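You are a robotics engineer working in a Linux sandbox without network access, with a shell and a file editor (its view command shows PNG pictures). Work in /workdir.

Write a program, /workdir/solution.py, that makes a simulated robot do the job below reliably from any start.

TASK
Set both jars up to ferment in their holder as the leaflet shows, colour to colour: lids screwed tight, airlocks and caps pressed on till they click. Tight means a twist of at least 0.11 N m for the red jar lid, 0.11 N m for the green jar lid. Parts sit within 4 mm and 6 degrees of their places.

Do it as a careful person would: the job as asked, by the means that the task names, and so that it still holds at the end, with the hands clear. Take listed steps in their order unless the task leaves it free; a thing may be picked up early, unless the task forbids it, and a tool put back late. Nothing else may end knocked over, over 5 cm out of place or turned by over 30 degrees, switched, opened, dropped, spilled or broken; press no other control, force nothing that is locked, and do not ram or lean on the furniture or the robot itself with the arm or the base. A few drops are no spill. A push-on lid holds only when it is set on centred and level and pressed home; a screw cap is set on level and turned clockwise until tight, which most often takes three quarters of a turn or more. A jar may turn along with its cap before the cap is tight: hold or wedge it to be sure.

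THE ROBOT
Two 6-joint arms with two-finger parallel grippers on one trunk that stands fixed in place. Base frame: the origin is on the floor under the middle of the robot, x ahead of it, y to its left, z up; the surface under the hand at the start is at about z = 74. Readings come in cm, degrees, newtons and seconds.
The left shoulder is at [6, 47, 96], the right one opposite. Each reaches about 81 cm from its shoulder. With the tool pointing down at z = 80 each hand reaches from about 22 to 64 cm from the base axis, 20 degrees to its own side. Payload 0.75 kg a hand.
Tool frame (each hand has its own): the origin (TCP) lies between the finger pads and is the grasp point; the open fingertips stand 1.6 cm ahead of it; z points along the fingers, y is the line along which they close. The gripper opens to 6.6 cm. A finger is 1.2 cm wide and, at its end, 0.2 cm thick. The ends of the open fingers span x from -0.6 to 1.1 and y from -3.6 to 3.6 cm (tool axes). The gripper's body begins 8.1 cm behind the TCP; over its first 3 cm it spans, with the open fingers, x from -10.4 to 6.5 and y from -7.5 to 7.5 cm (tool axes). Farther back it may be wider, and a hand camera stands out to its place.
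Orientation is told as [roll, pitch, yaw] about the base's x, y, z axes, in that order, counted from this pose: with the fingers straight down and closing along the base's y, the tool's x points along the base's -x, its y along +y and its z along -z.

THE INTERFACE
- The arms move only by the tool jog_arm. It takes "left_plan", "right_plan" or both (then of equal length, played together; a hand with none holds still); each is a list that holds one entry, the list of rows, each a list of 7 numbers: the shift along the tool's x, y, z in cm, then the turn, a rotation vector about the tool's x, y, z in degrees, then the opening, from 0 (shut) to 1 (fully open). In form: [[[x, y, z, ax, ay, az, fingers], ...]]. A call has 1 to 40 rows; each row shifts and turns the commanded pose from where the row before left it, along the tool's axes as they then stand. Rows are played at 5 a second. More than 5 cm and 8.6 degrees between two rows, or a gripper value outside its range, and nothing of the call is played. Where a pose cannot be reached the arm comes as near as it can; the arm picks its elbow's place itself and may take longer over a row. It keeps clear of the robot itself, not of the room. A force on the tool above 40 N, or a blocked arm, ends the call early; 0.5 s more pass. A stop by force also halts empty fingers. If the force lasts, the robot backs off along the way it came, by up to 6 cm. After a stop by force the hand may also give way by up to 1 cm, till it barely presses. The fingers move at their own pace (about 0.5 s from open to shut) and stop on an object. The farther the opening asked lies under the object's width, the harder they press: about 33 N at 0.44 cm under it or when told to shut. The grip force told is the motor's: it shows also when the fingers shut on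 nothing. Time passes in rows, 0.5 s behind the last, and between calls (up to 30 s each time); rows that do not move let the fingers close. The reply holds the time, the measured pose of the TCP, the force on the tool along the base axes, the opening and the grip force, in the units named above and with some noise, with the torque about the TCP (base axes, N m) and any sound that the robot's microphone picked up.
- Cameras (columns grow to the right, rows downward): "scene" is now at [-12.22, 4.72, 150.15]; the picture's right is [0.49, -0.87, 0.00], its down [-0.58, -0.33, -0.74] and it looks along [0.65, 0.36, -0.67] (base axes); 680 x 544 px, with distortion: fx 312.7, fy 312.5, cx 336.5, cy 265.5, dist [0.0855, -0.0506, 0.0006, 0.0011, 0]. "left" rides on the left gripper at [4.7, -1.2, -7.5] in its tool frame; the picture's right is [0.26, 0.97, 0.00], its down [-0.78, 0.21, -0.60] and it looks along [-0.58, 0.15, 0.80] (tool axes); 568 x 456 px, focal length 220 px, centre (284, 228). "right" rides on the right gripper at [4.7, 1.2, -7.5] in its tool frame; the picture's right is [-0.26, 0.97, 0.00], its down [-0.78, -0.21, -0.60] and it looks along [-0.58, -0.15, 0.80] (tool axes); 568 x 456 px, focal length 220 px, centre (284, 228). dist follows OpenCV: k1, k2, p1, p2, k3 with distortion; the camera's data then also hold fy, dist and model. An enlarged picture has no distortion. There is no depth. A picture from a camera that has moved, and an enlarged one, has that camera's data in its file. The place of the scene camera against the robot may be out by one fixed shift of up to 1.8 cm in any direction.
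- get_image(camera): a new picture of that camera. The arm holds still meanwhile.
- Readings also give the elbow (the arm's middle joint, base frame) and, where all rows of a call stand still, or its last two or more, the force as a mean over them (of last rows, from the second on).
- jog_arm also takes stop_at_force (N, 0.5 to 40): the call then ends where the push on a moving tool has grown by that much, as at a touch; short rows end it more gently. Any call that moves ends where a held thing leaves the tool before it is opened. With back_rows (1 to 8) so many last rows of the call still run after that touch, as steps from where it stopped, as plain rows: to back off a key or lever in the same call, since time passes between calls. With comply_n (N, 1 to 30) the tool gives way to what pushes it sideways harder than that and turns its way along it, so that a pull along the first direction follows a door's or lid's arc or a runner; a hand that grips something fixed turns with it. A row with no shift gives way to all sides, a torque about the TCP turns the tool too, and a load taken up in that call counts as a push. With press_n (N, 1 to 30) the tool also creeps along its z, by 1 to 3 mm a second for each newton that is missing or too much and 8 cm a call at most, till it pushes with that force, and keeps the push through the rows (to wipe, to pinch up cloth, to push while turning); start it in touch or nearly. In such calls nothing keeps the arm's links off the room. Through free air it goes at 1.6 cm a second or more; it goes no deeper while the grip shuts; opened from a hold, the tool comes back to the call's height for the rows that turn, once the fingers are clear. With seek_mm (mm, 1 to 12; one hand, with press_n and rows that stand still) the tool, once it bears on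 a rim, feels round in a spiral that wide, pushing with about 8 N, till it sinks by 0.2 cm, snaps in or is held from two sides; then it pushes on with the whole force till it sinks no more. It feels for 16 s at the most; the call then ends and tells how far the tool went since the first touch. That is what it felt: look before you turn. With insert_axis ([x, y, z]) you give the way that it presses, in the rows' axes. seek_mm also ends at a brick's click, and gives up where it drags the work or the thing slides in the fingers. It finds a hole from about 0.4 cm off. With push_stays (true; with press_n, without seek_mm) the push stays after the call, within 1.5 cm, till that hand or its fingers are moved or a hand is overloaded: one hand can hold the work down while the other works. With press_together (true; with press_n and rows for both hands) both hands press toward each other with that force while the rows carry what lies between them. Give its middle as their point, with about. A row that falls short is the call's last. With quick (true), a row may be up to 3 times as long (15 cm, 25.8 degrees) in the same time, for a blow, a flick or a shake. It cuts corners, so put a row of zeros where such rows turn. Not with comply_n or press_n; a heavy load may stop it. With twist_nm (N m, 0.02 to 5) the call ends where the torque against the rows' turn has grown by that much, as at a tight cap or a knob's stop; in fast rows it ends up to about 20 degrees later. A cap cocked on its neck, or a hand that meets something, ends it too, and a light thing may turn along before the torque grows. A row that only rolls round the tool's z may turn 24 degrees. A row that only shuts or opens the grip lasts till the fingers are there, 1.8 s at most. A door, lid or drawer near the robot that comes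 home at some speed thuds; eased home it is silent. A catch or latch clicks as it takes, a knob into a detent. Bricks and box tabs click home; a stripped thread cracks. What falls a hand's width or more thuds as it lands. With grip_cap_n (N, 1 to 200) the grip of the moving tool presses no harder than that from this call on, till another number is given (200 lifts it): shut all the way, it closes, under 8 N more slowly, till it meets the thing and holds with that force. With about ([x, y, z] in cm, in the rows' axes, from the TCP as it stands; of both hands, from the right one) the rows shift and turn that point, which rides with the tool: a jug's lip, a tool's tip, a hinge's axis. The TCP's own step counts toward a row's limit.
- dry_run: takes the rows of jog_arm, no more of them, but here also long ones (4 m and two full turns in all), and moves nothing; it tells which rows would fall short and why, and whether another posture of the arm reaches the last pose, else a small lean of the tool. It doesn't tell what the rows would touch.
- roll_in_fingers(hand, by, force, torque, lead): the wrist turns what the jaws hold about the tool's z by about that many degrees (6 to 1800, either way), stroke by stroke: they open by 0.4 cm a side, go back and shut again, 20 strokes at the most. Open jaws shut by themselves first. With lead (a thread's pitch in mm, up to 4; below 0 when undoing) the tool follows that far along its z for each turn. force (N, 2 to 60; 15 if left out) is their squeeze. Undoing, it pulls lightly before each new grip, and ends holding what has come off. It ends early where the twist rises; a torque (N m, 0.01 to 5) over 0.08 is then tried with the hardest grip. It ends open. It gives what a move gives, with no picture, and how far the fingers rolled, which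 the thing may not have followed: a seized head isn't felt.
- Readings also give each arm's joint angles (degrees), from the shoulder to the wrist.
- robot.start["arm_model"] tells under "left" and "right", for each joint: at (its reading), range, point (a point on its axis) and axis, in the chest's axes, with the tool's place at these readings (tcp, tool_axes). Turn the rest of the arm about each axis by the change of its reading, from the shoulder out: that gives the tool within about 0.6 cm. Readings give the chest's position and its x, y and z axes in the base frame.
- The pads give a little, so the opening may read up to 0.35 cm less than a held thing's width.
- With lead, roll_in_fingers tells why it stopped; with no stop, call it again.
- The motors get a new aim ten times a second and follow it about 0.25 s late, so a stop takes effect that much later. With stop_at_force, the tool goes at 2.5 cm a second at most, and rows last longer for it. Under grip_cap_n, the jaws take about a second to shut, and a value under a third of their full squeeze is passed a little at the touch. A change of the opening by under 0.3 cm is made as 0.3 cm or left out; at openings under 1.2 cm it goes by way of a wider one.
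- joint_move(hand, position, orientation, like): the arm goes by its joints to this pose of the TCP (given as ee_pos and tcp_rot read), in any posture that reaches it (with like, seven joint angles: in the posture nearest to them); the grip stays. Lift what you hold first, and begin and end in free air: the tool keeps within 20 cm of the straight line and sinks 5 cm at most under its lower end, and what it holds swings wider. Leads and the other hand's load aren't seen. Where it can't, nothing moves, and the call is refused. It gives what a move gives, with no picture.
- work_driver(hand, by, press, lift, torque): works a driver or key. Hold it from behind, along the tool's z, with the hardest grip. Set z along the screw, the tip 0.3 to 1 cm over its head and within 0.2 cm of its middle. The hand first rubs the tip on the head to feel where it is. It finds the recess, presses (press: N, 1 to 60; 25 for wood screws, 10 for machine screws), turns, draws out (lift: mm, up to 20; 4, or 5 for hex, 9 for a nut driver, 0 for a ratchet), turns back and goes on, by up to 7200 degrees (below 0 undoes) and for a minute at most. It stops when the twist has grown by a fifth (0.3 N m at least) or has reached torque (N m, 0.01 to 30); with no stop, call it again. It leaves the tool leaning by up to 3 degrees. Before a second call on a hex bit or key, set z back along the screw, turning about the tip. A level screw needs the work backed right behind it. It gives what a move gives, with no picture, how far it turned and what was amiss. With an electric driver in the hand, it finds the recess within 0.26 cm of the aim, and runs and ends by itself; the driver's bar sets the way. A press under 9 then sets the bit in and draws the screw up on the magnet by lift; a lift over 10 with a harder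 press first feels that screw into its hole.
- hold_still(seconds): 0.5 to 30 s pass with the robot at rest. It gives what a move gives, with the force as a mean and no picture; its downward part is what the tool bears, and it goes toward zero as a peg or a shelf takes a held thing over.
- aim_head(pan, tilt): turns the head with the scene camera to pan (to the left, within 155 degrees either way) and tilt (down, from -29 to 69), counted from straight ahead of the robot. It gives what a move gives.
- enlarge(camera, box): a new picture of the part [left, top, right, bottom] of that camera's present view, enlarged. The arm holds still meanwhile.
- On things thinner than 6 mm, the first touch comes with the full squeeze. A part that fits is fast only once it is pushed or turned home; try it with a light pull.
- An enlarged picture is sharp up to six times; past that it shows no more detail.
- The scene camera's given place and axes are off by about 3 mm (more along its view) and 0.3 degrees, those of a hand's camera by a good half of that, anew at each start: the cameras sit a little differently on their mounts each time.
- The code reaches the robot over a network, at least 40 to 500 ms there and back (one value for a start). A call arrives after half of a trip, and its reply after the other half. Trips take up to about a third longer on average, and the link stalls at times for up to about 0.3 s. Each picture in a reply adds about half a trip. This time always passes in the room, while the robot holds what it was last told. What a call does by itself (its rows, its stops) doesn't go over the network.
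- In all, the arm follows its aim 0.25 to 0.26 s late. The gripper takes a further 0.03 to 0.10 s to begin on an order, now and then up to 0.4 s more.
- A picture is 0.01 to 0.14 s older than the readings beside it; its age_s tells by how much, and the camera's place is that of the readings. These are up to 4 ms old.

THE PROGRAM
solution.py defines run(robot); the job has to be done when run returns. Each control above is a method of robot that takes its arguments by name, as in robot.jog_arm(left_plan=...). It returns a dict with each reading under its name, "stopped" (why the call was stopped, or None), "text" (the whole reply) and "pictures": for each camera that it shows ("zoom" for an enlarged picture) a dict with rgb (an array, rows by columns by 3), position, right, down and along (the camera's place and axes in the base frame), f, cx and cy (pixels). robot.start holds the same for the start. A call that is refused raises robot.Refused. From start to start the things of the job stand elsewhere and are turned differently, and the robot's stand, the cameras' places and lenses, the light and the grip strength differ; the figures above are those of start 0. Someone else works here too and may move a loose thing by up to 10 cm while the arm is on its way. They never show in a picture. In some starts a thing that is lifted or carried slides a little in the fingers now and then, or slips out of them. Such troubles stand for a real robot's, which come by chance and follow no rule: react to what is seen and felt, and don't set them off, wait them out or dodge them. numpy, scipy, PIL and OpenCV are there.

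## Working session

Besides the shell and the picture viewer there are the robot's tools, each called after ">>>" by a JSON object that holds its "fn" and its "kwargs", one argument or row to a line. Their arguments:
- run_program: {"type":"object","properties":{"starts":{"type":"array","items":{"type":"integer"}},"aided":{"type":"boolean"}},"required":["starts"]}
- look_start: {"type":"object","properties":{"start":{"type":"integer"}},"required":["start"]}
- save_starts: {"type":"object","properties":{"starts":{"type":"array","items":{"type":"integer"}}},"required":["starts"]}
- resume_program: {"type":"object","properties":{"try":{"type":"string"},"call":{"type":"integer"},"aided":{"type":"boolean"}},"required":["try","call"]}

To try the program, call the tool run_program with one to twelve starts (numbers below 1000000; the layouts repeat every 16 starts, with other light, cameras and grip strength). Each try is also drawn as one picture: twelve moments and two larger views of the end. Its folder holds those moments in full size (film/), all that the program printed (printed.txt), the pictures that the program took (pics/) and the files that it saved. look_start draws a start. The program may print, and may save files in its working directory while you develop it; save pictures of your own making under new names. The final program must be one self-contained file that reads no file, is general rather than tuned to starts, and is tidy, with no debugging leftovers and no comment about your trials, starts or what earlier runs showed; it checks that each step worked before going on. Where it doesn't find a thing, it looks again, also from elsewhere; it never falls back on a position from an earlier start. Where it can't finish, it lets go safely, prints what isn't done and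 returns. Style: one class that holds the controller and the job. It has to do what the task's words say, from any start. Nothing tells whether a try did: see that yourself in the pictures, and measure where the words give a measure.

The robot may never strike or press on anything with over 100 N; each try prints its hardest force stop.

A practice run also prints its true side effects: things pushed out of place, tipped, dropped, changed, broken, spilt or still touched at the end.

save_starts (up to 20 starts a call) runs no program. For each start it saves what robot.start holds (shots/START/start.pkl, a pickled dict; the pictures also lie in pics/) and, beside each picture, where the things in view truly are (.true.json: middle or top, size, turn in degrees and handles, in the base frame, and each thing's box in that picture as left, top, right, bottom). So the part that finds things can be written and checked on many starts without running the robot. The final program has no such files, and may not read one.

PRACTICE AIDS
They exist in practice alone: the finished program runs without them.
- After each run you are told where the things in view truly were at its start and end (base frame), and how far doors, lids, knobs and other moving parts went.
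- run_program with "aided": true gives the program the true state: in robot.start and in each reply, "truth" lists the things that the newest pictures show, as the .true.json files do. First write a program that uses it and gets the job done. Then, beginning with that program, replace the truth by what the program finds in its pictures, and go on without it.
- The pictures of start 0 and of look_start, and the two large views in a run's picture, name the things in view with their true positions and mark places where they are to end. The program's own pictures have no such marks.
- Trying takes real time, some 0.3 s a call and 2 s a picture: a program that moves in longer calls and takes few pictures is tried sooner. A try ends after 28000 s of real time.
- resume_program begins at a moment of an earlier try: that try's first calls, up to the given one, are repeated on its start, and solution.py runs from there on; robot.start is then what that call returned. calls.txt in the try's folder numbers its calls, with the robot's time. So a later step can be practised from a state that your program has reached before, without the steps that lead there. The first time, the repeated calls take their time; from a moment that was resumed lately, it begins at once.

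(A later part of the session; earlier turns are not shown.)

```bash
cd /workdir/dev; cat track.py; cat build.py; cat lint.py; cat debug.py
```

```text
# usage: track.py RUN name [lo hi] -> true path of a thing
import sys,pickle,numpy as np
L=pickle.load(open(f'/workdir/runs/{sys.argv[1]}/log.pkl','rb')); lo,hi=map(int,sys.argv[3:5]) if len(sys.argv)>3 else (0,1e9); last={}; step=float(sys.argv[5]) if len(sys.argv)>5 else .5
for d in L:
    if d['type']=='call' and lo<=d['n']<=hi and d['reply'].get('truth'):
        T=[t for t in d['reply']['truth'] if t['name']==sys.argv[2]]
        for i,t in enumerate(T):
            c=np.array(t['centre'])
            if all(np.linalg.norm(c-x)>step for x in last.values()): print(d['n'],t['centre'],'tilt',t['tilt'],'yaw',t['yaw'],'tcp',d['reply'].get('left_ee_pos'),d['reply'].get('left_opening')); last[i]=c
# usage: build.py final | build.py [RUN CALL] [-x extra.py]
import sys,glob,pickle,base64,zlib,re
src=''.join(open(f).read() for f in sorted(glob.glob('/workdir/dev/src/*.py')))
a=sys.argv[1:]
if a[:1]==['final']:
    src=re.sub(r'\n *note\(.*\)(?=\n)','',src)
else:
    src+=open('/workdir/dev/debug.py').read()
    if '-x' in a: src+=open(a[a.index('-x')+1]).read(); a=a[:a.index('-x')]
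    if a:
        L=pickle.load(open(f'/workdir/runs/{a[0]}/log.pkl','rb')); S=[d for d in L if d['type']=='state']
        print([(d['n'],)+d['step'] for d in S])
        d=[d for d in S if d['n']==int(a[1])][0]
        src+=f"\nSTATE=({d['n']},{base64.b64encode(zlib.compress(d['state']))!r})\n"
open('/workdir/solution.py','w').write(src); compile(src,'solution.py','exec')
# usage: lint.py [file] -> undefined globals, unused top-level names/methods, long lines
import ast,sys,builtins,re,symtable
f=sys.argv[1] if len(sys.argv)>1 else '/workdir/solution.py'; s=open(f).read(); T=symtable.symtable(s,f,'exec')
top={x.get_name() for x in T.get_symbols() if x.is_assigned() or x.is_imported() or x.is_namespace()}
def walk(t):
    for x in t.get_symbols():
        if x.is_global() and x.is_referenced() and x.get_name() not in top and not hasattr(builtins,x.get_name()) and x.get_name()!='SPY': print('undefined',x.get_name(),'in',t.get_name())
    for c in t.get_children(): walk(c)
walk(T); A=ast.parse(s); M={n.name for c in A.body if isinstance(c,ast.ClassDef) and c.name=='Fermenter' for n in c.body if isinstance(n,ast.FunctionDef)}
for n in top|M:
    if len(re.findall(r'\b'+n+r'\b',s))<2: print('unused',n)
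attrs=set(re.findall(r'self\.(\w+)\(',s))-M
print('unknown methods',attrs,'| lines',s.count('\n'),'| long',sum(len(l)>120 for l in s.split('\n')))


# ---- development only
import pickle, time, traceback, base64, zlib
np.set_printoptions(precision=2, suppress=True, linewidth=200)
LOG = []
STATE = None
TRACE = open('trace.txt', 'w')
def trace(*a): print(*a, file=TRACE, flush=True)


class Spy:
    def __init__(s, robot, n=0):
        s.r, s.start, s.Refused, s.n, s.pic, s.truth = robot, robot.start, robot.Refused, n, -1, robot.start.get('truth')
        s.t = robot.start.get('time_s', 0)

    def __getattr__(s, name):
        def call(**k):
            s.n += 1
            r = getattr(s.r, name)(**k)
            s.t = r.get('time_s', s.t)
            if r.get('pictures'): s.pic += 1
            if r.get('truth'): s.truth = r['truth']
            odd = [x for x in r['text'].split('\n') if x.strip() and ('out of reach' in x or not x.startswith(('time', 'left', 'right', 'chest', 'head ', 'truth')))]
            if name in ('jog_arm', 'hold_still', 'joint_move') and odd: trace(f'   [{s.n}]', odd)
            LOG.append(dict(type='call', n=s.n, name=name, args=k, reply={a: b for a, b in r.items() if a not in ('pictures', 'text')}, odd=odd))
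            return r
        return call


def snap(t): return Record(**{k: np.copy(v) if isinstance(v, np.ndarray) else v for k, v in vars(t).items()})


_fit = fit
def fit(view, things, spread, pivot, yaw=0.0, tries=(1200, 600, 600)):
    r = _fit(view, things, spread, pivot, yaw, tries)
    if hasattr(view, 'q'):
        LOG.append(dict(type='fit', n=SPY.n, pic=SPY.pic, cam={k: getattr(view, k) for k in ('eye', 'axes', 'f', 'centre', 'size', 'q')}, gains=view.gains,
                        hidden=np.packbits(view.hidden), things=[snap(t) for t in things], spread=spread, pivot=pivot, yaw=yaw, tries=tries,
                        out=[snap(t) for t in r.things], quality=r.quality, truth=SPY.truth))
        trace(f"   [{SPY.n}] fit {things[0].kind}x{len(things)} q{r.quality:.2f} shift {r.shift} turn {rotvec(r.turn).round(1)}")
    return r


_make_view = make_view
def make_view(camera, rgb, gains):
    v = _make_view(camera, rgb, gains); v.gains = gains
    return v


def note(*a): trace(f'   [{SPY.n}]', *a)


def traced(name):
    inner = getattr(Fermenter, name)
    def outer(self, *a, **k):
        if name == 'install':
            a2 = (self.step.kind, self.step.colour)
            if not self.step.seating: LOG.append(dict(type='state', n=SPY.n, step=a2, state=pickle.dumps({x: y for x, y in vars(self).items() if x not in ('robot', 'reading', 'troubles') and not callable(y)})))
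        trace(f"[{SPY.n}] t{SPY.t:.0f} cpu{time.process_time():.0f} {name}", *[x if isinstance(x, str) else getattr(x, 'name', getattr(x, 'kind', '')) for x in (a2 if name == 'install' else a)])
        try:
            return inner(self, *a, **k)
        finally:
            if name == 'calibrate': trace('   errors', a[0].errors, 'gains', a[0].gains, 'bias', a[0].bias.ravel())
    setattr(Fermenter, name, outer)


for _n in ('survey', 'calibrate', 'install', 'pick', 'ferry', 'line_up', 'check', 'take_stock', 'free_hands', 'screw', 'press', 'press_from_above', 'put_down', 'scout', 'clear_ahead', 'inspect', 'set_upright'):
    if hasattr(Fermenter, _n): traced(_n)


def run(robot):
    global SPY
    SPY = Spy(robot, STATE[0] if STATE else 0)
    try:
        if STATE:
            job = Fermenter(SPY); vars(job).update(pickle.loads(zlib.decompress(base64.b64decode(STATE[1])))); job.robot = SPY
            job.reading = robot.start if 'left_ee_pos' in robot.start else robot.hold_still(seconds=0.5)
            SPY.n += 'left_ee_pos' not in robot.start
            inner = job.accomplish; job.accomplish = lambda k, c: (k, c) in job.done or inner(k, c); job.prepare = lambda: None
            first = set(job.arms); over = job.take_over; job.take_over = lambda arm: first.remove(arm.name) if arm.name in first else over(arm)
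            real = vars(job).copy()
        else:
            job = Fermenter(SPY)
        job.run()
        SPY.hold_still(seconds=0.5); SPY.get_image(camera='scene')
        LOG.append(dict(type='end', arms=job.arms, world=job.world))
    except Exception:
        traceback.print_exc(file=__import__('sys').stdout)
    finally:
        LOG.append(dict(type='pics', count=SPY.pic + 1))
        pickle.dump(LOG, open('log.pkl', 'wb'))


DROPS = {}   # step -> share of the way at which the test lets go
RANDOM = np.random.default_rng()
_spy_getattr = Spy.__getattr__
def _dropping(s, name):
    call = _spy_getattr(s, name)
    def maybe(**k):
        key = next((x for x in ('left_plan', 'right_plan') if x in k), None)
        if name == 'jog_arm' and vars(s).get('drop') is not None and len(k[key][0]) > 14 and k[key][0][0][6] == 0:
            rows = [list(r) for r in k[key][0]]; at = int(s.drop * len(rows)); s.drop = None
            rows = rows[:at + 4]
            for r in rows[at:]: r[6] = 1.0
            call(**{key: [rows]}); r = call(**{key: [[[0] * 7]]}); trace('   TEST DROP at', r[key[:-4] + 'ee_pos'])
            return dict(r, stopped='the held thing left the tool (test)')
        return call(**k)
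    return maybe
Spy.__getattr__ = _dropping
```

```bash
cd /workdir; awk '/install cap green/{f=1} f' runs/045_start73/trace.txt | grep -v "creep" | cut -c1-150 | head -150
```

```text
[602] t1176 cpu54 install cap green
[602] t1176 cpu55 ferry cap 
[602] t1176 cpu55 pick cap 
   [607] fit capx1 q0.92 shift [-0.07  0.03  0.02] turn [-0. -0.  0.]
   [609] grasp error [-0.11  0.04  0.07] force [-6.2, -3.0, 6.9]
   [610] width 3.82
[611] t1201 cpu55 put_down 
   [614] fit capx1 q0.94 shift [ 0.   -0.03 -0.06] turn [ 0.3 -0.2  0. ]
   [614] fit capx1 q0.94 shift [ 0.01 -0.03 -0.06] turn [ 0.4 -0.3  0. ]
   [620] fit capx1 q0.93 shift [-0.13 -0.29  0.03] turn [ 0. -0.  0.]
   [620] tilt 40 cost 2.9
[620] t1219 cpu56 pick cap 
   [626] fit capx1 q0.91 shift [-0.13  0.12  0.13] turn [-0. -0. -0.]
   [628] grasp error [-0.23 -0.13  0.08] force [-2.1, 4.5, 2.7]
   [629] width 3.89
[631] t1255 cpu56 line_up
   [635] fit capx1 q0.80 shift [-0.01  0.12 -0.  ] turn [-0.5 -0.2 -0. ]
   [635] fit capx1 q0.80 shift [-0.01  0.12 -0.  ] turn [-0.5 -0.2 -0. ]
   [635] fit airlockx1 q0.76 shift [ 0.16 -0.06 -0.12] turn [-0.4  0.   0. ]
   [635] miss [ 0.26 -0.07 -1.81] radial 0.26 across 0.06 lean 0.7 steer 0.28 in -0.10 0.31
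   [639] fit capx1 q0.78 shift [-0.  0.  0.] turn [-0.  0.  0.]
   [639] fit capx1 q0.78 shift [-0.  0.  0.] turn [-0.  0. -0.]
   [639] fit airlockx1 q0.76 shift [ 0.16 -0.06 -0.1 ] turn [-0.3 -0.  -0. ]
   [639] miss [ 0.22  0.18 -1.74] radial 0.11 across 0.26 lean 0.4 steer 0.18 in -0.10 0.31
   [646] fit capx1 q0.83 shift [ 0.01 -0.   -0.  ] turn [ 0.  0. -0.]
   [646] fit capx1 q0.83 shift [ 0.01 -0.   -0.01] turn [ 0.  0. -0.]
   [646] fit airlockx1 q0.73 shift [ 0.   -0.01  0.01] turn [-0.  0. -0.]
   [646] close miss [-0.04  0.04 -0.48] across 0.02
   [647]   sink [-0.    0.03 -0.28] behind 0.00 [-0.6, 0.5, 1.0]
   [648]   sink [-0.01  0.06 -0.16] behind 0.01 [0.8, 0.0, 1.7]
   [649]   sink [-0.01  0.07 -0.03] behind 0.01 [-4.2, 3.0, 2.4]
   [650]   sink [-0.08  0.13 -0.03] behind 0.13 [0.6, 0.2, 5.3]
[651] t1282 cpu57 line_up
   [655] fit capx1 q0.75 shift [-0.    0.    0.01] turn [ 0.3  0.5 -0. ]
   [655] fit capx1 q0.76 shift [-0.01  0.    0.01] turn [ 0.3  0.5 -0. ]
   [655] fit airlockx1 q0.76 shift [ 0.16 -0.06 -0.09] turn [-0.3 -0.  -0. ]
   [655] miss [ 0.13  0.2  -1.79] radial 0.02 across 0.24 lean 0.7 steer 0.12 in -0.10 0.31
   [662] fit capx1 q0.81 shift [ 0. -0. -0.] turn [ 0.  0. -0.]
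   [662] fit capx1 q0.80 shift [ 0.01 -0.   -0.  ] turn [ 0.  0. -0.]
   [662] fit airlockx1 q0.70 shift [-0.   -0.01  0.01] turn [-0.  0.  0.]
   [662] close miss [ 0.02 -0.11 -0.36] across -0.08
   [666] fit capx1 q0.83 shift [-0. -0.  0.] turn [ 0.  0. -0.]
   [666] fit capx1 q0.83 shift [-0.  0.  0.] turn [ 0.  0. -0.]
   [666] fit airlockx1 q0.69 shift [ 0.02  0.04 -0.  ] turn [-0.  0. -0.]
   [666] close miss [ 0.09 -0.07 -0.12] across -0.02
[667] t1303 cpu58 line_up
   [671] fit capx1 q0.75 shift [-0.  0.  0.] turn [-0.1  0.  -0. ]
   [671] fit capx1 q0.75 shift [-0.  0.  0.] turn [-0.1  0.  -0. ]
   [671] fit airlockx1 q0.75 shift [ 0.09 -0.09 -0.13] turn [-0.2 -0.1  0. ]
   [671] miss [ 0.1   0.04 -2.03] radial 0.07 across 0.08 lean 0.2 steer 0.14 in -0.11 0.31
   [679] fit capx1 q0.81 shift [ 0.01 -0.01 -0.  ] turn [-0. -0. -0.]
   [679] fit capx1 q0.81 shift [ 0.01 -0.01 -0.  ] turn [-0. -0. -0.]
   [679] fit airlockx1 q0.75 shift [-0.01 -0.01 -0.  ] turn [-0.  0.  0.]
   [679] close miss [-0.02 -0.04 -0.11] across -0.05
   [680]   sink [-0.04 -0.05 -0.08] behind 0.10 [0.2, -0.7, 1.4]
   [681]   sink [-0.07 -0.04 -0.07] behind 0.22 [-1.2, 0.4, 1.6]
   [682]   sink [-0.13 -0.   -0.09] behind 0.36 [1.1, -1.6, 2.8]
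   [683]   sink [-0.21  0.03 -0.08] behind 0.48 [2.5, -2.0, 7.0]
[684] t1326 cpu59 line_up
   [688] fit capx1 q0.75 shift [-0.01  0.    0.01] turn [ 0.   0.1 -0. ]
   [688] fit capx1 q0.75 shift [-0.01  0.    0.01] turn [0.  0.1 0. ]
   [688] fit airlockx1 q0.77 shift [ 0.16 -0.03 -0.1 ] turn [-0.3  0.  -0. ]
   [688] miss [ 0.03  0.2  -1.99] radial -0.07 across 0.19 lean 0.3 steer 0.05 in -0.11 0.31
   [695] fit capx1 q0.84 shift [ 0.01 -0.   -0.  ] turn [ 0.1 -0.  -0. ]
   [695] fit capx1 q0.84 shift [ 0.01 -0.   -0.  ] turn [ 0.1 -0.  -0. ]
   [695] fit airlockx1 q0.73 shift [-0.01 -0.03  0.01] turn [-0.  0. -0.]
   [695] close miss [-0.05 -0.04 -0.44] across -0.06
   [696]   sink [-0.04 -0.08 -0.35] behind 0.00 [0.2, -0.1, 1.6]
   [697]   sink [-0.02 -0.08 -0.25] behind 0.00 [-0.1, 0.9, 1.6]
   [698]   sink [-0.01 -0.08 -0.21] behind 0.00 [-0.5, 0.3, 0.8]
   [699]   sink [ 0.05 -0.06 -0.08] behind 0.00 [2.4, -1.6, 2.9]
   [700]   sink [ 0.04 -0.04 -0.09] behind 0.13 [-2.4, 1.5, 2.0]
   [701]   sink [ 0.04  0.04 -0.07] behind 0.24 [-0.9, 0.6, 2.3]
   [702]   sink [ 0.03  0.09 -0.07] behind 0.37 [-1.8, 2.7, 1.9]
   [703]   sink [-0.11  0.21 -0.05] behind 0.47 [2.1, -1.6, 6.9]
[704] t1353 cpu60 line_up
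   [708] fit capx1 q0.77 shift [-0.01  0.    0.01] turn [0.2 0.5 0. ]
   [708] fit capx1 q0.77 shift [-0.01  0.    0.01] turn [0.2 0.5 0. ]
   [708] fit airlockx1 q0.76 shift [ 0.18 -0.03 -0.09] turn [-0.4  0.   0. ]
   [708] miss [ 0.36  0.15 -1.87] radial 0.24 across 0.30 lean 0.3 steer 0.25 in -0.11 0.31
   [717] fit capx1 q0.83 shift [ 0.02 -0.01 -0.01] turn [ 0.1 -0.   0. ]
   [717] fit capx1 q0.83 shift [ 0.02 -0.01 -0.01] turn [ 0.1 -0.   0. ]
   [717] fit airlockx1 q0.76 shift [-0. -0.  0.] turn [-0.  0.  0.]
   [717] close miss [ 0.03 -0.07 -0.35] across -0.05
   [718]   sink [ 0.04  0.05 -0.33] behind 0.11 [-4.8, 2.5, -0.3]
   [719]   sink [ 0.03  0.07 -0.32] behind 0.10 [-3.9, 1.4, 1.3]
   [720]   sink [-0.04 -0.02 -0.3 ] behind 0.08 [-1.5, 0.3, 0.7]
   [721]   sink [-0.08  0.   -0.31] behind 0.22 [-0.2, 0.8, 1.8]
   [722]   sink [-0.09 -0.   -0.28] behind 0.32 [-2.4, 0.7, 1.4]
   [723]   sink [-0.11  0.02 -0.23] behind 0.39 [1.8, -0.4, 0.9]
   [724]   sink [-0.1   0.02 -0.1 ] behind 0.39 [2.1, -0.9, 1.4]
   [725]   sink [-0.13  0.04 -0.04] behind 0.45 [2.9, -2.2, 7.8]
[726] t1383 cpu61 line_up
   [730] fit capx1 q0.74 shift [-0.01  0.01  0.  ] turn [ 0.   0.2 -0. ]
   [730] fit capx1 q0.73 shift [-0.01  0.01  0.01] turn [ 0.   0.2 -0. ]
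   [730] fit airlockx1 q0.72 shift [ 0.2  -0.07 -0.16] turn [-0.  -0.2 -0. ]
   [730] miss [ 0.36  0.15 -1.77] radial 0.24 across 0.30 lean 0.7 steer 0.26 in -0.12 0.31
   [736] fit capx1 q0.78 shift [ 0.01 -0.   -0.  ] turn [ 0. -0. -0.]
   [736] fit capx1 q0.78 shift [ 0.01 -0.   -0.  ] turn [ 0. -0. -0.]
   [736] fit airlockx1 q0.75 shift [-0.01 -0.02 -0.01] turn [ 0.  0. -0.]
   [736] close miss [ 0.03 -0.08 -0.3 ] across -0.06
   [737]   sink [-0.01 -0.08 -0.3 ] behind 0.00 [-4.3, 2.2, 0.3]
   [738]   sink [-0.05 -0.11 -0.32] behind 0.02 [-4.3, 2.2, 0.8]
   [739]   sink [-0.06 -0.1  -0.31] behind 0.01 [-2.9, 2.2, 0.7]
   [740]   sink [ 0.04  0.07 -0.29] behind 0.00 [-2.6, 0.4, 0.0]
   [741]   sink [ 0.03  0.07 -0.28] behind 0.00 [-5.2, 2.3, -0.7]
   [742]   sink [ 0.02  0.06 -0.28] behind 0.00 [-1.1, 0.7, 0.1]
   [743]   sink [ 0.    0.04 -0.24] behind 0.00 [2.7, -1.0, 1.4]
   [744]   sink [-0.04 -0.05 -0.15] behind 0.04 [1.8, -1.8, 1.1]
   [745]   sink [-0.05 -0.07 -0.12] behind 0.01 [2.2, -1.5, 2.6]
   [746]   sink [-0.07 -0.05 -0.13] behind 0.14 [1.9, -0.9, 2.5]
   [747]   sink [-0.09 -0.03 -0.13] behind 0.27 [1.5, -1.4, 3.2]
   [748]   sink [-0.1   0.01 -0.13] behind 0.39 [-2.2, 2.2, 2.9]
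   [749]   sink [-0.16  0.05 -0.13] behind 0.52 [2.0, -0.1, 3.6]
[750] t1416 cpu62 line_up
   [754] fit capx1 q0.76 shift [-0.01  0.    0.  ] turn [0.  0.1 0. ]
   [754] fit capx1 q0.76 shift [-0.01  0.    0.  ] turn [0.  0.2 0. ]
   [754] fit airlockx1 q0.77 shift [ 0.18 -0.06 -0.13] turn [-0.3  0.1 -0. ]
   [754] miss [-0.13  0.23 -1.86] radial -0.23 across 0.14 lean 0.4 steer -0.05 in -0.12 0.30
   [761] fit capx1 q0.80 shift [ 0.01 -0.   -0.  ] turn [ 0.1 -0.  -0. ]
   [761] fit capx1 q0.80 shift [ 0.01 -0.   -0.  ] turn [ 0.1 -0.  -0. ]
   [761] fit airlockx1 q0.73 shift [-0.01 -0.04  0.01] turn [-0.  0.  0.]
   [761] close miss [-0.04 -0.04 -0.36] across -0.05
   [762]   sink [-0.05 -0.05 -0.27] behind 0.03 [-0.1, 0.1, 0.5]
   [763]   sink [-0.04 -0.06 -0.22] behind 0.00 [-0.8, 0.0, 0.4]
   [764]   sink [-0.05 -0.05 -0.18] behind 0.00 [-1.5, 0.2, 1.7]
   [765]   sink [-0.04 -0.07 -0.14] behind 0.00 [-0.4, 0.8, 1.2]
   [766]   sink [-0.07 -0.04 -0.09] behind 0.07 [0.3, -0.9, 2.1]
   [767]   sink [ 0.   -0.1   0.17] behind 0.00 [2.9, -1.8, 1.4]
   [768]   sink [-0.01 -0.05  0.24] behind 0.05 [1.6, -0.6, 1.3]
   [769]   sink [ 0.07 -0.09  0.43] behind 0.00 [-0.9, 0.4, 0.8]
   [770]   sink [ 0.02 -0.07  0.52] behind 0.03 [0.9, -0.1, 2.2]
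   [771]   sink [ 0.01 -0.05  0.57] behind 0.09 [0.9, -0.3, 1.6]
   [772]   sink [-0.01 -0.01  0.59] behind 0.15 [-2.0, 1.6, 3.1]
[772] t1445 cpu62 press  
   [773] push 3.0 [ 0.04 -0.04 -0.02] [-3.6, 1.7, 8.2]
   [774] push 5.5 [-0.27  0.15  0.03] [3.8, -2.1, 7.4]
   [775] push 8.0 [-0.13  0.11 -0.  ] [-2.8, 0.6, 11.5]
   [776] push 10.5 [-0.04  0.07 -0.03] [-3.0, 1.2, 13.2]
   [777] ['heard: snap']
   [777] push 13.0 [ 0.    0.07 -0.1 ] [-2.7, 1.6, 14.2]
[782] t1460 cpu62 check
   [784] fit capx1 q0.98 shift [-0.04  0.11  0.06] turn [-0.5 -0.1 -0. ]
[784] t1461 cpu63 install cap red
[784] t1461 cpu64 ferry cap 
[784] t1461 cpu64 pick cap 
   [789] fit capx1 q0.98 shift [-0.04 -0.05  0.  ] turn [ 0. -0. -0.]
   [791] grasp error [0.06 0.15 0.13] force [-4.6, -4.4, 1.4]
   [792] width 3.89
[793] t1487 cpu65 put_down 
```

```bash
cd /workdir; cat dev/src/a_geometry.py dev/src/b_vision.py
```

```text
"""Sets two jars up to ferment: jars, weights, lids, airlocks, floats and caps, in that order.

The head camera maps the table. Each arm is calibrated against that map with its hand camera,
which then guides every grasp and every fit. Lengths are in cm, angles in degrees.
"""
from contextlib import suppress
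from types import SimpleNamespace as Record

import cv2
import numpy as np
from scipy.optimize import least_squares
from scipy.spatial.transform import Rotation

# ---------------------------------------------------------------- geometry and kinematics

UP = np.array([0.0, 0.0, 1.0])
TABLE = 74.0
TOOL_DOWN = np.diag([-1.0, 1.0, -1.0])
SHOULDER = {"left": np.array([6.0, 47.0, 96.0]), "right": np.array([6.0, -47.0, 96.0])}
UPPER_ARM, FOREARM, HAND = np.hypot(30, 6), 30.0, 20.0
ELBOW_RISE = np.degrees(np.arctan2(30, 6))
JOINT_LOW = np.array([-150, -80, 22, -160, 14, -165])
JOINT_HIGH = np.array([150, 66, 165, 160, 118, 165])


def unit(v):
    return v / np.maximum(np.linalg.norm(v, axis=-1, keepdims=True), 1e-12)


def rotation(*vector):
    return cv2.Rodrigues(np.radians(np.array(vector, float)))[0]


def rotvec(R):
    return np.degrees(Rotation.from_matrix(R).as_rotvec())


def bearing(v):
    return np.degrees(np.arctan2(v[1], v[0]))


def heading(angle):
    return np.array([np.cos(np.radians(angle)), np.sin(np.radians(angle)), 0.0])


def span(v):
    """Horizontal length."""
    return np.hypot(v[..., 0], v[..., 1])


def swing(a, b):
    """The smallest rotation that takes the unit vector a to b."""
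    axis = np.cross(a, b)
    return rotation(*unit(axis) * np.degrees(np.arctan2(np.linalg.norm(axis), a @ b)))


def tool_axes(azimuth, tilt):
    """Fingers down, then raised by tilt towards azimuth; they close along a level line."""
    return rotation(0, 0, azimuth) @ rotation(0, -tilt, 0) @ TOOL_DOWN


def forward(hand, q):
    """Tool place, tool axes and Jacobian (per degree) for the six joint angles."""
    shoulder, waist = SHOULDER[hand], rotation(0, 0, q[0])
    elbow = shoulder + UPPER_ARM * (waist @ rotation(0, q[1] - ELBOW_RISE, 0))[:, 0]
    forearm = waist @ rotation(0, q[1] + q[2] - 90, 0)
    wrist = elbow + FOREARM * forearm[:, 0]
    bent = forearm @ rotation(-q[3], 0, 0) @ rotation(0, q[4], 0)
    R = bent @ rotation(-q[5], 0, 0) @ rotation(0, -90, 0) @ TOOL_DOWN
    p = wrist + HAND * R[:, 2]
    axes = np.array([UP, waist[:, 1], waist[:, 1], -forearm[:, 0], bent[:, 1], -bent[:, 0]])
    levers = p - np.array([shoulder, shoulder, elbow, wrist, wrist, wrist])
    return p, R, np.vstack([np.radians(np.cross(axes, levers)).T, axes.T])


def inverse(hand, p, R):
    """Joint angles for a tool pose; beyond its reach the arm comes out straight."""
    wrist = p - HAND * R[:, 2] - SHOULDER[hand]
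    cosine = (wrist @ wrist - UPPER_ARM ** 2 - FOREARM ** 2) / (2 * UPPER_ARM * FOREARM)
    bend = np.arccos(np.clip(cosine, -1, 1))
    rise = np.degrees(np.arctan2(wrist[2], span(wrist))
                      + np.arctan2(FOREARM * np.sin(bend), UPPER_ARM + FOREARM * np.cos(bend)))
    bend = np.degrees(bend)
    forearm = rotation(0, 0, bearing(wrist)) @ rotation(0, bend - rise, 0)
    M = forearm.T @ R @ TOOL_DOWN @ rotation(0, 90, 0)
    turns = np.degrees([-np.arctan2(M[1, 0], -M[2, 0]), np.arccos(np.clip(M[0, 0], -1, 1)),
                        -np.arctan2(M[0, 1], M[0, 2])])
    return np.r_[bearing(wrist), ELBOW_RISE - rise, bend + 90 - ELBOW_RISE, turns]


def wrist_motion(hand, q):
    """How the wrist's place follows the three big joints (per degree)."""
    _, R, J = forward(hand, q)
    return J[:3, :3] - np.radians(np.cross(J[3:, :3].T, HAND * R[:, 2])).T


def descents(hand, q):
    """How far outward the wrist goes for each cm by which the shoulder, and by which the elbow, lowers it."""
    J = wrist_motion(hand, q)
    return heading(q[0]) @ J[:, 1:] / -J[2, 1:]


def loads(hand, q, weight):
    """The torques (N m) of gravity on shoulder and elbow, with this weight (N) in the fingers."""
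    p, R, _ = forward(hand, q)
    elbow = UPPER_ARM * np.cos(np.radians(ELBOW_RISE - q[1]))
    levers = (p - np.outer([HAND, 12, 0], R[:, 2]) - SHOULDER[hand]) @ heading(q[0])
    weights = np.array([4.4, 7.4, weight])
    return (8.3 * elbow + weights @ levers) / 100, weights @ (levers - elbow) / 100


def joint_margin(q):
    return min(np.min(q - JOINT_LOW), np.min(JOINT_HIGH - q))


# ---------------------------------------------------------------- the things and their looks

# Round things stand on their origin, with z as their axis. profile: (radius, height) of the outside;
# rings: sharp circular edges; under: those that show only from below; paint: (radius, height, colour) samples,
# None being the thing's own colour; pitches: the angles from upright at which it rests, the usual one first.
SHAPES = {
    "jar": Record(profile=[(2.97, 0.27), (2.97, 9.0), (2.555, 10.15), (2.555, 11.47)],
                  rings=[(2.565, 11.47), (2.225, 11.47), (2.975, 0.27)], under=[],
                  paint=[(1.5, 7.4, None), (1.3, 6.4, None), (2.4, 11.47, "pale")], pitches=[0, 90]),
    "weight": Record(profile=[(2.06, 0.14), (2.06, 1.08), (0.685, 1.08), (0.685, 2.0), (0.805, 2.2), (0.805, 2.67),
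                              (0.61, 2.88)],
                     rings=[(2.065, 0.14), (2.065, 1.08), (0.685, 1.16), (0.807, 2.67), (0.61, 2.88)], under=[],
                     paint=[(1.7, 0.8, "pale"), (0.4, 2.2, "pale")], pitches=[0, 90, 127]),
    "lid": Record(profile=[(2.945, 0), (2.945, 1.6), (2.825, 1.74), (1.1, 1.76), (1.1, 2.89)],
                  rings=[(2.945, 0.035), (2.825, 1.74), (1.095, 1.79), (1.105, 2.88), (0.513, 2.89)],
                  under=[(2.58, 0.0), (0.513, 1.5)],
                  paint=[(2.5, 0.4, None), (2.4, 1.4, None), (0.7, 2.5, "dark")], pitches=[0, 90, 180]),
    "airlock": Record(profile=[(0.38, 0), (0.48, 0.2), (0.48, 1.5), (0.89, 1.5), (1.655, 2.225), (1.64, 2.555),
                               (1.64, 6.84)],
                      rings=[(0.38, 0.0), (0.89, 1.51), (1.655, 2.225), (1.637, 2.555), (1.637, 6.84), (1.36, 6.84)],
                      under=[], paint=[(0.2, 0.6, None), (1.2, 2.8, None), (1.2, 4.4, None), (1.2, 6.2, None)],
                      pitches=[90]),
    "float": Record(profile=[(0.985, 0), (0.985, 3.17)], rings=[(0.99, 0.085), (0.99, 2.79), (0.973, 3.17)],
                    under=[(0.68, 0.0)], paint=[(0.4, 1.4, "pale"), (0.6, 3.1, "pale"), (0.3, 3.1, "pale")],
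                    pitches=[0, 90, 180]),
    "cap": Record(profile=[(1.987, 0.12), (1.987, 1.29)], rings=[(1.99, 0.14), (1.984, 1.29)], under=[(1.7, 0.0)],
                  paint=[(1.6, 0.4, None), (1.4, 1.2, None)], pitches=[0, 90, 180]),
}
# Wooden blocks: half length, half width, height; holes: distance from the middle and radius.
BLOCKS = {"holder": Record(size=(10.5, 5.0, 3.0), pitch=5.5, bore=3.05),
          "rack": Record(size=(6.0, 2.5, 2.0), pitch=3.5, bore=0.55)}
# Rings that show through a jar's glass: the top of the filling and the lower end of the neck.
JAR_INSIDE = [(2.76, 8.14), (2.25, 9.91)]
# The colours of a jar on its side, clear of its label.
JAR_SIDE = [(1.8, 1.2, None), (1.8, 1.9, None), (1.8, 7.5, None), (1.6, 10.7, "pale")]
LEAFLET = Record(lean=27.0, height=26.5, depth=19.5)
COLOURS = ["red", "green", "beet", "bean", "pale", "dark", "wood"]
FILLING = {"red": "beet", "green": "bean"}
SLOPES = 8


def make_thing(kind, colour, p, R=np.eye(3)):
    return Record(kind=kind, colour=colour, p=np.array(p, float), R=R)


def moved(thing, shift, turn=np.eye(3), pivot=0.0):
    return make_thing(thing.kind, thing.colour, turn @ (thing.p - pivot) + pivot + shift, turn @ thing.R)


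def own_colour(kind, colour):
    return None if kind in ("weight", "float") else colour


def name_of(thing):
    return f"{thing.colour} {thing.kind}" if thing.colour else thing.kind


def height(thing):
    return BLOCKS[thing.kind].size[2] if thing.kind in BLOCKS else SHAPES[thing.kind].profile[-1][1]


def radius(thing):
    return max(r for r, _ in SHAPES[thing.kind].profile)


def point_on(thing, level):
    return thing.p + level * thing.R[:, 2]


def middle(thing):
    return point_on(thing, height(thing) / 2)


def pitch_of(thing):
    return np.degrees(np.arccos(np.clip(thing.R[2, 2], -1, 1)))


def is_lying(thing):
    return 20 < pitch_of(thing) < 160


def has_fallen(thing):
    return abs(pitch_of(thing) - SHAPES[thing.kind].pitches[0]) > 20


def circle(r, z, count, x=0.0):
    """Points and tangents."""
    angle = (np.arange(count) + 0.5) * 2 * np.pi / count
    c, s = np.cos(angle), np.sin(angle)
    return np.c_[x + r * c, r * s, np.full(count, z)], np.c_[-s, c, np.zeros(count)]


def segment(a, b, step):
    """Points and tangents."""
    a, b = np.array(a, float), np.array(b, float)
    count = max(2, int(np.linalg.norm(b - a) / step))
    return a + np.outer((np.arange(count) + 0.5) / count, b - a), np.tile(b - a, (count, 1))


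def outline(thing, eye):
    """Points and tangents of the edges of a thing that show from eye."""
    eye = thing.R.T @ (eye - thing.p)
    if thing.kind in BLOCKS:
        block = BLOCKS[thing.kind]
        corners = np.array([(-1, -1, 1), (1, -1, 1), (1, 1, 1), (-1, 1, 1)]) * block.size
        parts = [segment(corners[i - 1], corners[i], 0.4) for i in range(4)]
        parts += [circle(block.bore, block.size[2], int(12 + 16 * block.bore), side * block.pitch) for side in (-1, 1)]
        points, tangents = map(np.vstack, zip(*parts))
    else:
        shape = SHAPES[thing.kind]
        parts = [circle(r, z, int(np.clip(32 * r, 16, 64))) for r, z in shape.rings]
        for (r0, z0), (r1, z1) in zip(shape.profile, shape.profile[1:]):
            cosine = (r0 + (r1 - r0) * (eye[2] - z0) / (z1 - z0)) / span(eye) if z1 - z0 > 0.6 else 1.0
            for side in (-1, 1) if abs(cosine) < 0.97 else ():
                out = heading(bearing(eye) + side * np.degrees(np.arccos(cosine)))
                parts.append(segment(r0 * out + z0 * UP, r1 * out + z1 * UP, 0.2))
        points, tangents = map(np.vstack, zip(*parts))
        rays = points[:, None] + unit(eye - points)[:, None] * np.geomspace(0.1, 8, 16)[:, None]
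        radii, levels = np.array(shape.profile).T
        seen = (span(rays) > np.interp(rays[..., 2], levels, radii, left=0, right=0) - 0.02).all(1)
        inside = [circle(r, z, 48) for r, z in JAR_INSIDE if thing.kind == "jar"]
        inside += [circle(r, z, 48) for r, z in shape.under if eye[2] < -0.2 * span(eye)]
        points, tangents = map(np.vstack, zip((points[seen], tangents[seen]), *inside))
    return points @ thing.R.T + thing.p, tangents @ thing.R.T


def paint(thing):
    """Points of a thing and the colour (index) that a picture should show at each."""
    if thing.kind in BLOCKS:
        block = BLOCKS[thing.kind]
        x, y, z = np.array(block.size) - [0.6, 0.6, 0]
        patches = [(segment((-x, y, z), (x, y, z), 2)[0], "wood"), (segment((0, -y, z), (0, y, z), 1)[0], "wood")]
        for side, colour in ((-1, "red"), (1, "green")):
            if thing.kind == "holder":
                patches.append((segment((2.7 * side, -4, z), (8.3 * side, -4, z), 0.4)[0], colour))
            else:
                patches.append((circle(0.15, z, 6, side * block.pitch)[0], "dark"))
    else:
        own = FILLING[thing.colour] if thing.kind == "jar" else thing.colour
        samples = JAR_SIDE if thing.kind == "jar" and is_lying(thing) else SHAPES[thing.kind].paint
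        patches = [(circle(r, z, int(5 + 5 * r))[0], colour or own) for r, z, colour in samples]
    points = np.vstack([points for points, _ in patches]) @ thing.R.T + thing.p
    return points, np.concatenate([np.full(len(points), COLOURS.index(colour)) for points, colour in patches])


# ---------------------------------------------------------------- pictures

def project(camera, points):
    local = (np.atleast_2d(points) - camera.eye) @ camera.axes.T
    return camera.f * local[:, :2] / np.maximum(local[:, 2:], 0.1) + camera.centre


def back_project(camera, pixels, level):
    rays = np.c_[(np.atleast_2d(pixels) - camera.centre) / camera.f, np.ones(len(pixels))] @ camera.axes
    return camera.eye + rays * (level - camera.eye[2]) / np.minimum(rays[:, 2:], -1e-3)


def pixel_motion(camera, points, pivot):
    """How the points' pixels follow a shift and a turn about pivot (points x 2 x 6)."""
    local = (points - camera.eye) @ camera.axes.T
    depth = np.maximum(local[:, 2, None, None], 0.1)
    shift = camera.f / depth * (camera.axes[:2] - local[:, :2, None] / depth * camera.axes[2])
    return np.concatenate([shift, np.radians(np.cross((points - pivot)[:, None], shift))], axis=2)


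def camera_of(picture):
    return Record(eye=np.array(picture["position"], float), f=float(picture["f"]),
                  axes=np.array([picture["right"], picture["down"], picture["along"]], float),
                  centre=np.array([picture["cx"], picture["cy"]]) - 0.5, size=np.array(picture["rgb"].shape[1::-1]),
                  rgb=picture["rgb"])


def white_balance(rgb):
    """Gains that give the table's wood its usual colour and brightness."""
    hue, saturation, value = cv2.split(cv2.cvtColor(rgb.astype(np.float32), cv2.COLOR_RGB2HSV))
    wood = (hue > 14) & (hue < 45) & (saturation > 0.3) & (value > 50)
    if wood.mean() < 0.05:
        return np.ones(3, np.float32)
    return (np.array([153, 108, 72]) / np.median(rgb[wood], axis=0)).astype(np.float32)


def make_view(camera, rgb, gains):
    """A picture with its cues: one map for each slope of edge and for each colour."""
    view = Record(**{**vars(camera), "rgb": rgb}, blurred={})
    view.image = cv2.GaussianBlur(rgb * gains, (0, 0), 1.0)
    view.light = cv2.GaussianBlur(view.image, (0, 0), 6) + 20
    view.hidden = ~cv2.erode(rgb.any(2).astype(np.uint8), np.ones((5, 5))).astype(bool)
    dx, dy = (opponent(cv2.Sobel(view.image, -1, *order) / 4 / view.light) for order in ((1, 0), (0, 1)))
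    xx, yy, xy = (dx * dx).sum(2), (dy * dy).sum(2), (dx * dy).sum(2)
    slope, strength = np.arctan2(2 * xy, xx - yy), np.minimum(np.sqrt(xx + yy) / 0.12, 1)
    cues = [strength * np.clip(4 * np.cos(slope - np.float32(2 * np.pi * k / SLOPES)) - 2.6, 0, 1)
            for k in range(SLOPES)]
    hue, saturation, value = cv2.split(cv2.cvtColor(view.image, cv2.COLOR_RGB2HSV))
    hue, lit = (hue + 120) % 360 - 120, value > 15
    cues += [lit & (abs(hue) < 12) & (saturation > 0.45), lit & (abs(hue - 120) < 32) & (saturation > 0.25),
             lit & (abs(hue + 9) < 25) & (saturation > 0.15), lit & (abs(hue - 68) < 24) & (saturation > 0.15),
             (saturation < 0.27) & (value > 85), value < np.maximum(62, 0.5 * view.light.max(2)),
             (abs(hue - 30) < 15) & (saturation > 0.25)]
    view.cues = (np.dstack(cues) * 255).astype(np.uint8)
    return view


def opponent(rgb):
    return rgb @ np.array([[1 / 3, 1.5, 0], [1 / 3, -1.5, 1], [1 / 3, 0, -1]], np.float32)


def colour_map(view, colour):
    return view.cues[..., SLOPES + COLOURS.index(colour)] > 0


def silhouette(view, thing, margin):
    points = outline(thing, view.eye)[0]
    return hull_mask(view, np.vstack([points, points - height(thing) * UP]) if thing.kind in BLOCKS else points, margin)


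def hull_mask(view, points, margin):
    hull = cv2.convexHull(np.clip(project(view, points), -5000, 5000).astype(np.int32))
    mask = cv2.fillConvexPoly(np.zeros(view.hidden.shape, np.uint8), hull, 1)
    return cv2.polylines(mask, [hull], True, 1, 2 * margin + 1) > 0


def hide(view, mask):
    """Takes a region out of the evidence."""
    view.hidden = view.hidden | mask
    view.blurred = {}


def sample(view, blur, pixels, channels):
    """Cues (0 to 1) at the pixels; what is hidden or outside the picture counts as doubtful."""
    if blur not in view.blurred:
        cues = np.pad(np.where(view.hidden[..., None], 90, view.cues), ((1, 1), (1, 1), (0, 0)), constant_values=90)
        view.blurred[blur] = cv2.GaussianBlur(cues, (0, 0), blur)
    column, row = np.moveaxis(np.clip(pixels + 1.5, 0, view.size + 1).astype(int), -1, 0)
    return view.blurred[blur][row, column, channels] / 255


def in_frame(camera, points, margin):
    pixels = project(camera, points)
    inside = ((pixels >= margin) & (pixels < camera.size - margin)).all(1)
    return inside & ((points - camera.eye) @ camera.axes[2] > 1)


def shows(view, points):
    seen = in_frame(view, points, 4)
    column, row = project(view, points[seen]).astype(int).T
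    seen[seen] = ~view.hidden[row, column]
    return seen


def edge_model(view, things, pivot):
    """The things' visible edge points, with their pixels, normals and pixel motions."""
    points, tangents = map(np.vstack, zip(*[outline(thing, view.eye) for thing in things]))
    motion = pixel_motion(view, points, pivot)
    normals = unit(np.einsum("nij,nj->ni", motion[..., :3], tangents))[:, ::-1] * [1, -1]
    return points, project(view, points), normals, motion


def template(view, things, most):
    """Points of the things, the cue that each should meet, and its weight."""
    points, _, normals, _ = edge_model(view, things, things[0].p)
    spots, colours = map(np.concatenate, zip(*[paint(thing) for thing in things]))
    slopes = np.round(np.arctan2(normals[:, 1], normals[:, 0]) * SLOPES / np.pi).astype(int) % SLOPES
    edges = np.flatnonzero(in_frame(view, points, -20))
    edges = edges[::len(edges) // most + 1]
    weights = np.r_[np.full(len(edges), 0.6 / max(len(edges), 1)), np.full(len(spots), 0.4 / len(spots))]
    return np.vstack([points[edges], spots]), np.r_[slopes[edges], SLOPES + colours], weights


def search(view, things, freedom, pivot, tries, random):
    """The shift and turn about pivot, within about twice its freedom, that lays the things best on the cues."""
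    points, channels, weights = template(view, things, 250)
    pixels = project(view, points).astype(np.float32)
    motion = (pixel_motion(view, points, pivot) @ freedom).astype(np.float32)
    best, scatter = np.zeros(6), np.eye(6)
    for count in (tries, tries // 3, tries // 3, tries // 3, tries // 3):
        guesses = np.vstack([best, random.standard_normal((count, 6)) @ np.linalg.cholesky(scatter).T + best])
        flow = (guesses.astype(np.float32) @ motion.reshape(-1, 6).T).reshape(len(guesses), -1, 2)
        wander = np.median(flow.std(0))
        blur = 6 if wander > 20 else 3 if wander > 7 else 1.5
        scores = sample(view, blur, pixels + flow, channels) @ weights - 0.003 * (guesses ** 2).sum(1)
        elite = guesses[np.argsort(-scores)[:16]]
        best = elite[0]
        scatter = (elite - best).T @ (elite - best) / len(elite) + np.eye(6) / 900
    return freedom @ best


def edge_offsets(view, pixels, normals, reach):
    """Distance along each normal to the likeliest edge nearby, and that edge's strength."""
    steps = np.arange(-2 * reach - 2, 2 * reach + 2.1, 0.5)

    def along(image, aside):
        at = (pixels + aside * normals[:, ::-1] * [1, -1])[:, None] + normals[:, None] * steps[:, None]
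        return cv2.remap(image, at.astype(np.float32), None, cv2.INTER_LINEAR, borderMode=cv2.BORDER_REPLICATE)

    colour = sum(along(view.image, aside) for aside in (-1.5, 0, 1.5)) / 3
    strength = np.linalg.norm(opponent((colour[:, 4:] - colour[:, :-4]) / along(view.light, 0)[:, 2:-2]), axis=2)
    before, here, after = strength[:, :-2], strength[:, 1:-1], strength[:, 2:]
    steps = steps[3:-3]
    merit = ((here >= before) & (here > after)) * np.minimum(here, 0.3) * np.exp(-0.5 * (steps / reach) ** 2)
    pick = np.arange(len(pixels)), merit.argmax(1)
    peak = 0.25 * (before - after)[pick] / np.minimum((before - 2 * here + after)[pick], -1e-6)
    return steps[pick[1]] + np.clip(peak, -0.5, 0.5), np.where(merit[pick] > 0, here[pick], 0)


def fit(view, things, spread, pivot, yaw=0.0, tries=(1200, 600, 600)):
    """Fits the things, as one body, to the picture: as they stand, and after a search with each number of tries.

    spread says how far they may shift along and turn about (at pivot) the base axes turned by yaw. The result
    holds the moved things, that shift and turn, and a quality from 0 to 1: how much of their edges and colours
    the picture confirms.
    """
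    freedom, random = np.kron(np.eye(2), rotation(0, 0, yaw)) * np.maximum(spread, 1e-3), np.random.default_rng(0)
    stiffness = np.linalg.inv(freedom @ freedom.T)
    guesses = [np.zeros(6)] + [search(view, things, freedom, pivot, count, random) for count in tries]
    return max((settle(view, things, guess, stiffness, pivot) for guess in guesses), key=lambda result: result.merit)


def settle(view, things, guess, stiffness, pivot):
    """Draws the things from a guessed shift and turn on to the nearest edges."""
    shift, turn = guess[:3], rotation(*guess[3:])
    result = Record(things=things, shift=shift, turn=turn, quality=0.0, merit=-1.0, thing=things[0])
    for reach in (5, 4, 3, 2, 2, 1.5):
        guessed = [moved(t, shift, turn, pivot) for t in things]
        points, pixels, normals, motion = edge_model(view, guessed, pivot + shift)
        seen = shows(view, points)
        if seen.sum() < 20:
            return result
        slope = np.einsum("ni,nij->nj", normals[seen], motion[seen])
        offset, strength = edge_offsets(view, pixels[seen], normals[seen], reach)
        step = np.zeros(6)
        for _ in range(6):
            weight = np.minimum(strength / 0.1, 1) / (1 + (3 * (offset - slope @ step) / reach) ** 2) / 4
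            step = np.linalg.solve(slope.T * weight @ slope + stiffness,
                                   slope.T * weight @ offset - stiffness @ np.r_[shift, rotvec(turn)])
        shift, turn = shift + step[:3], rotation(*step[3:]) @ turn
    things = [moved(t, shift, turn, pivot) for t in things]
    spots, colours = map(np.concatenate, zip(*[paint(thing) for thing in things]))
    met = (abs(offset - slope @ step) < 1.3) & (strength > 0.03)
    painted = sample(view, 1.5, project(view, spots), SLOPES + colours)[shows(view, spots)]
    quality = 0.6 * met.sum() / (len(met) + 0.15 * (~seen).sum()) + 0.4 * painted.sum() / (len(painted) + 1)
    change = np.r_[shift, rotvec(turn)]
    return Record(things=things, shift=shift, turn=turn, quality=quality, thing=things[0],
                  merit=quality - 0.004 * change @ stiffness @ change)
```

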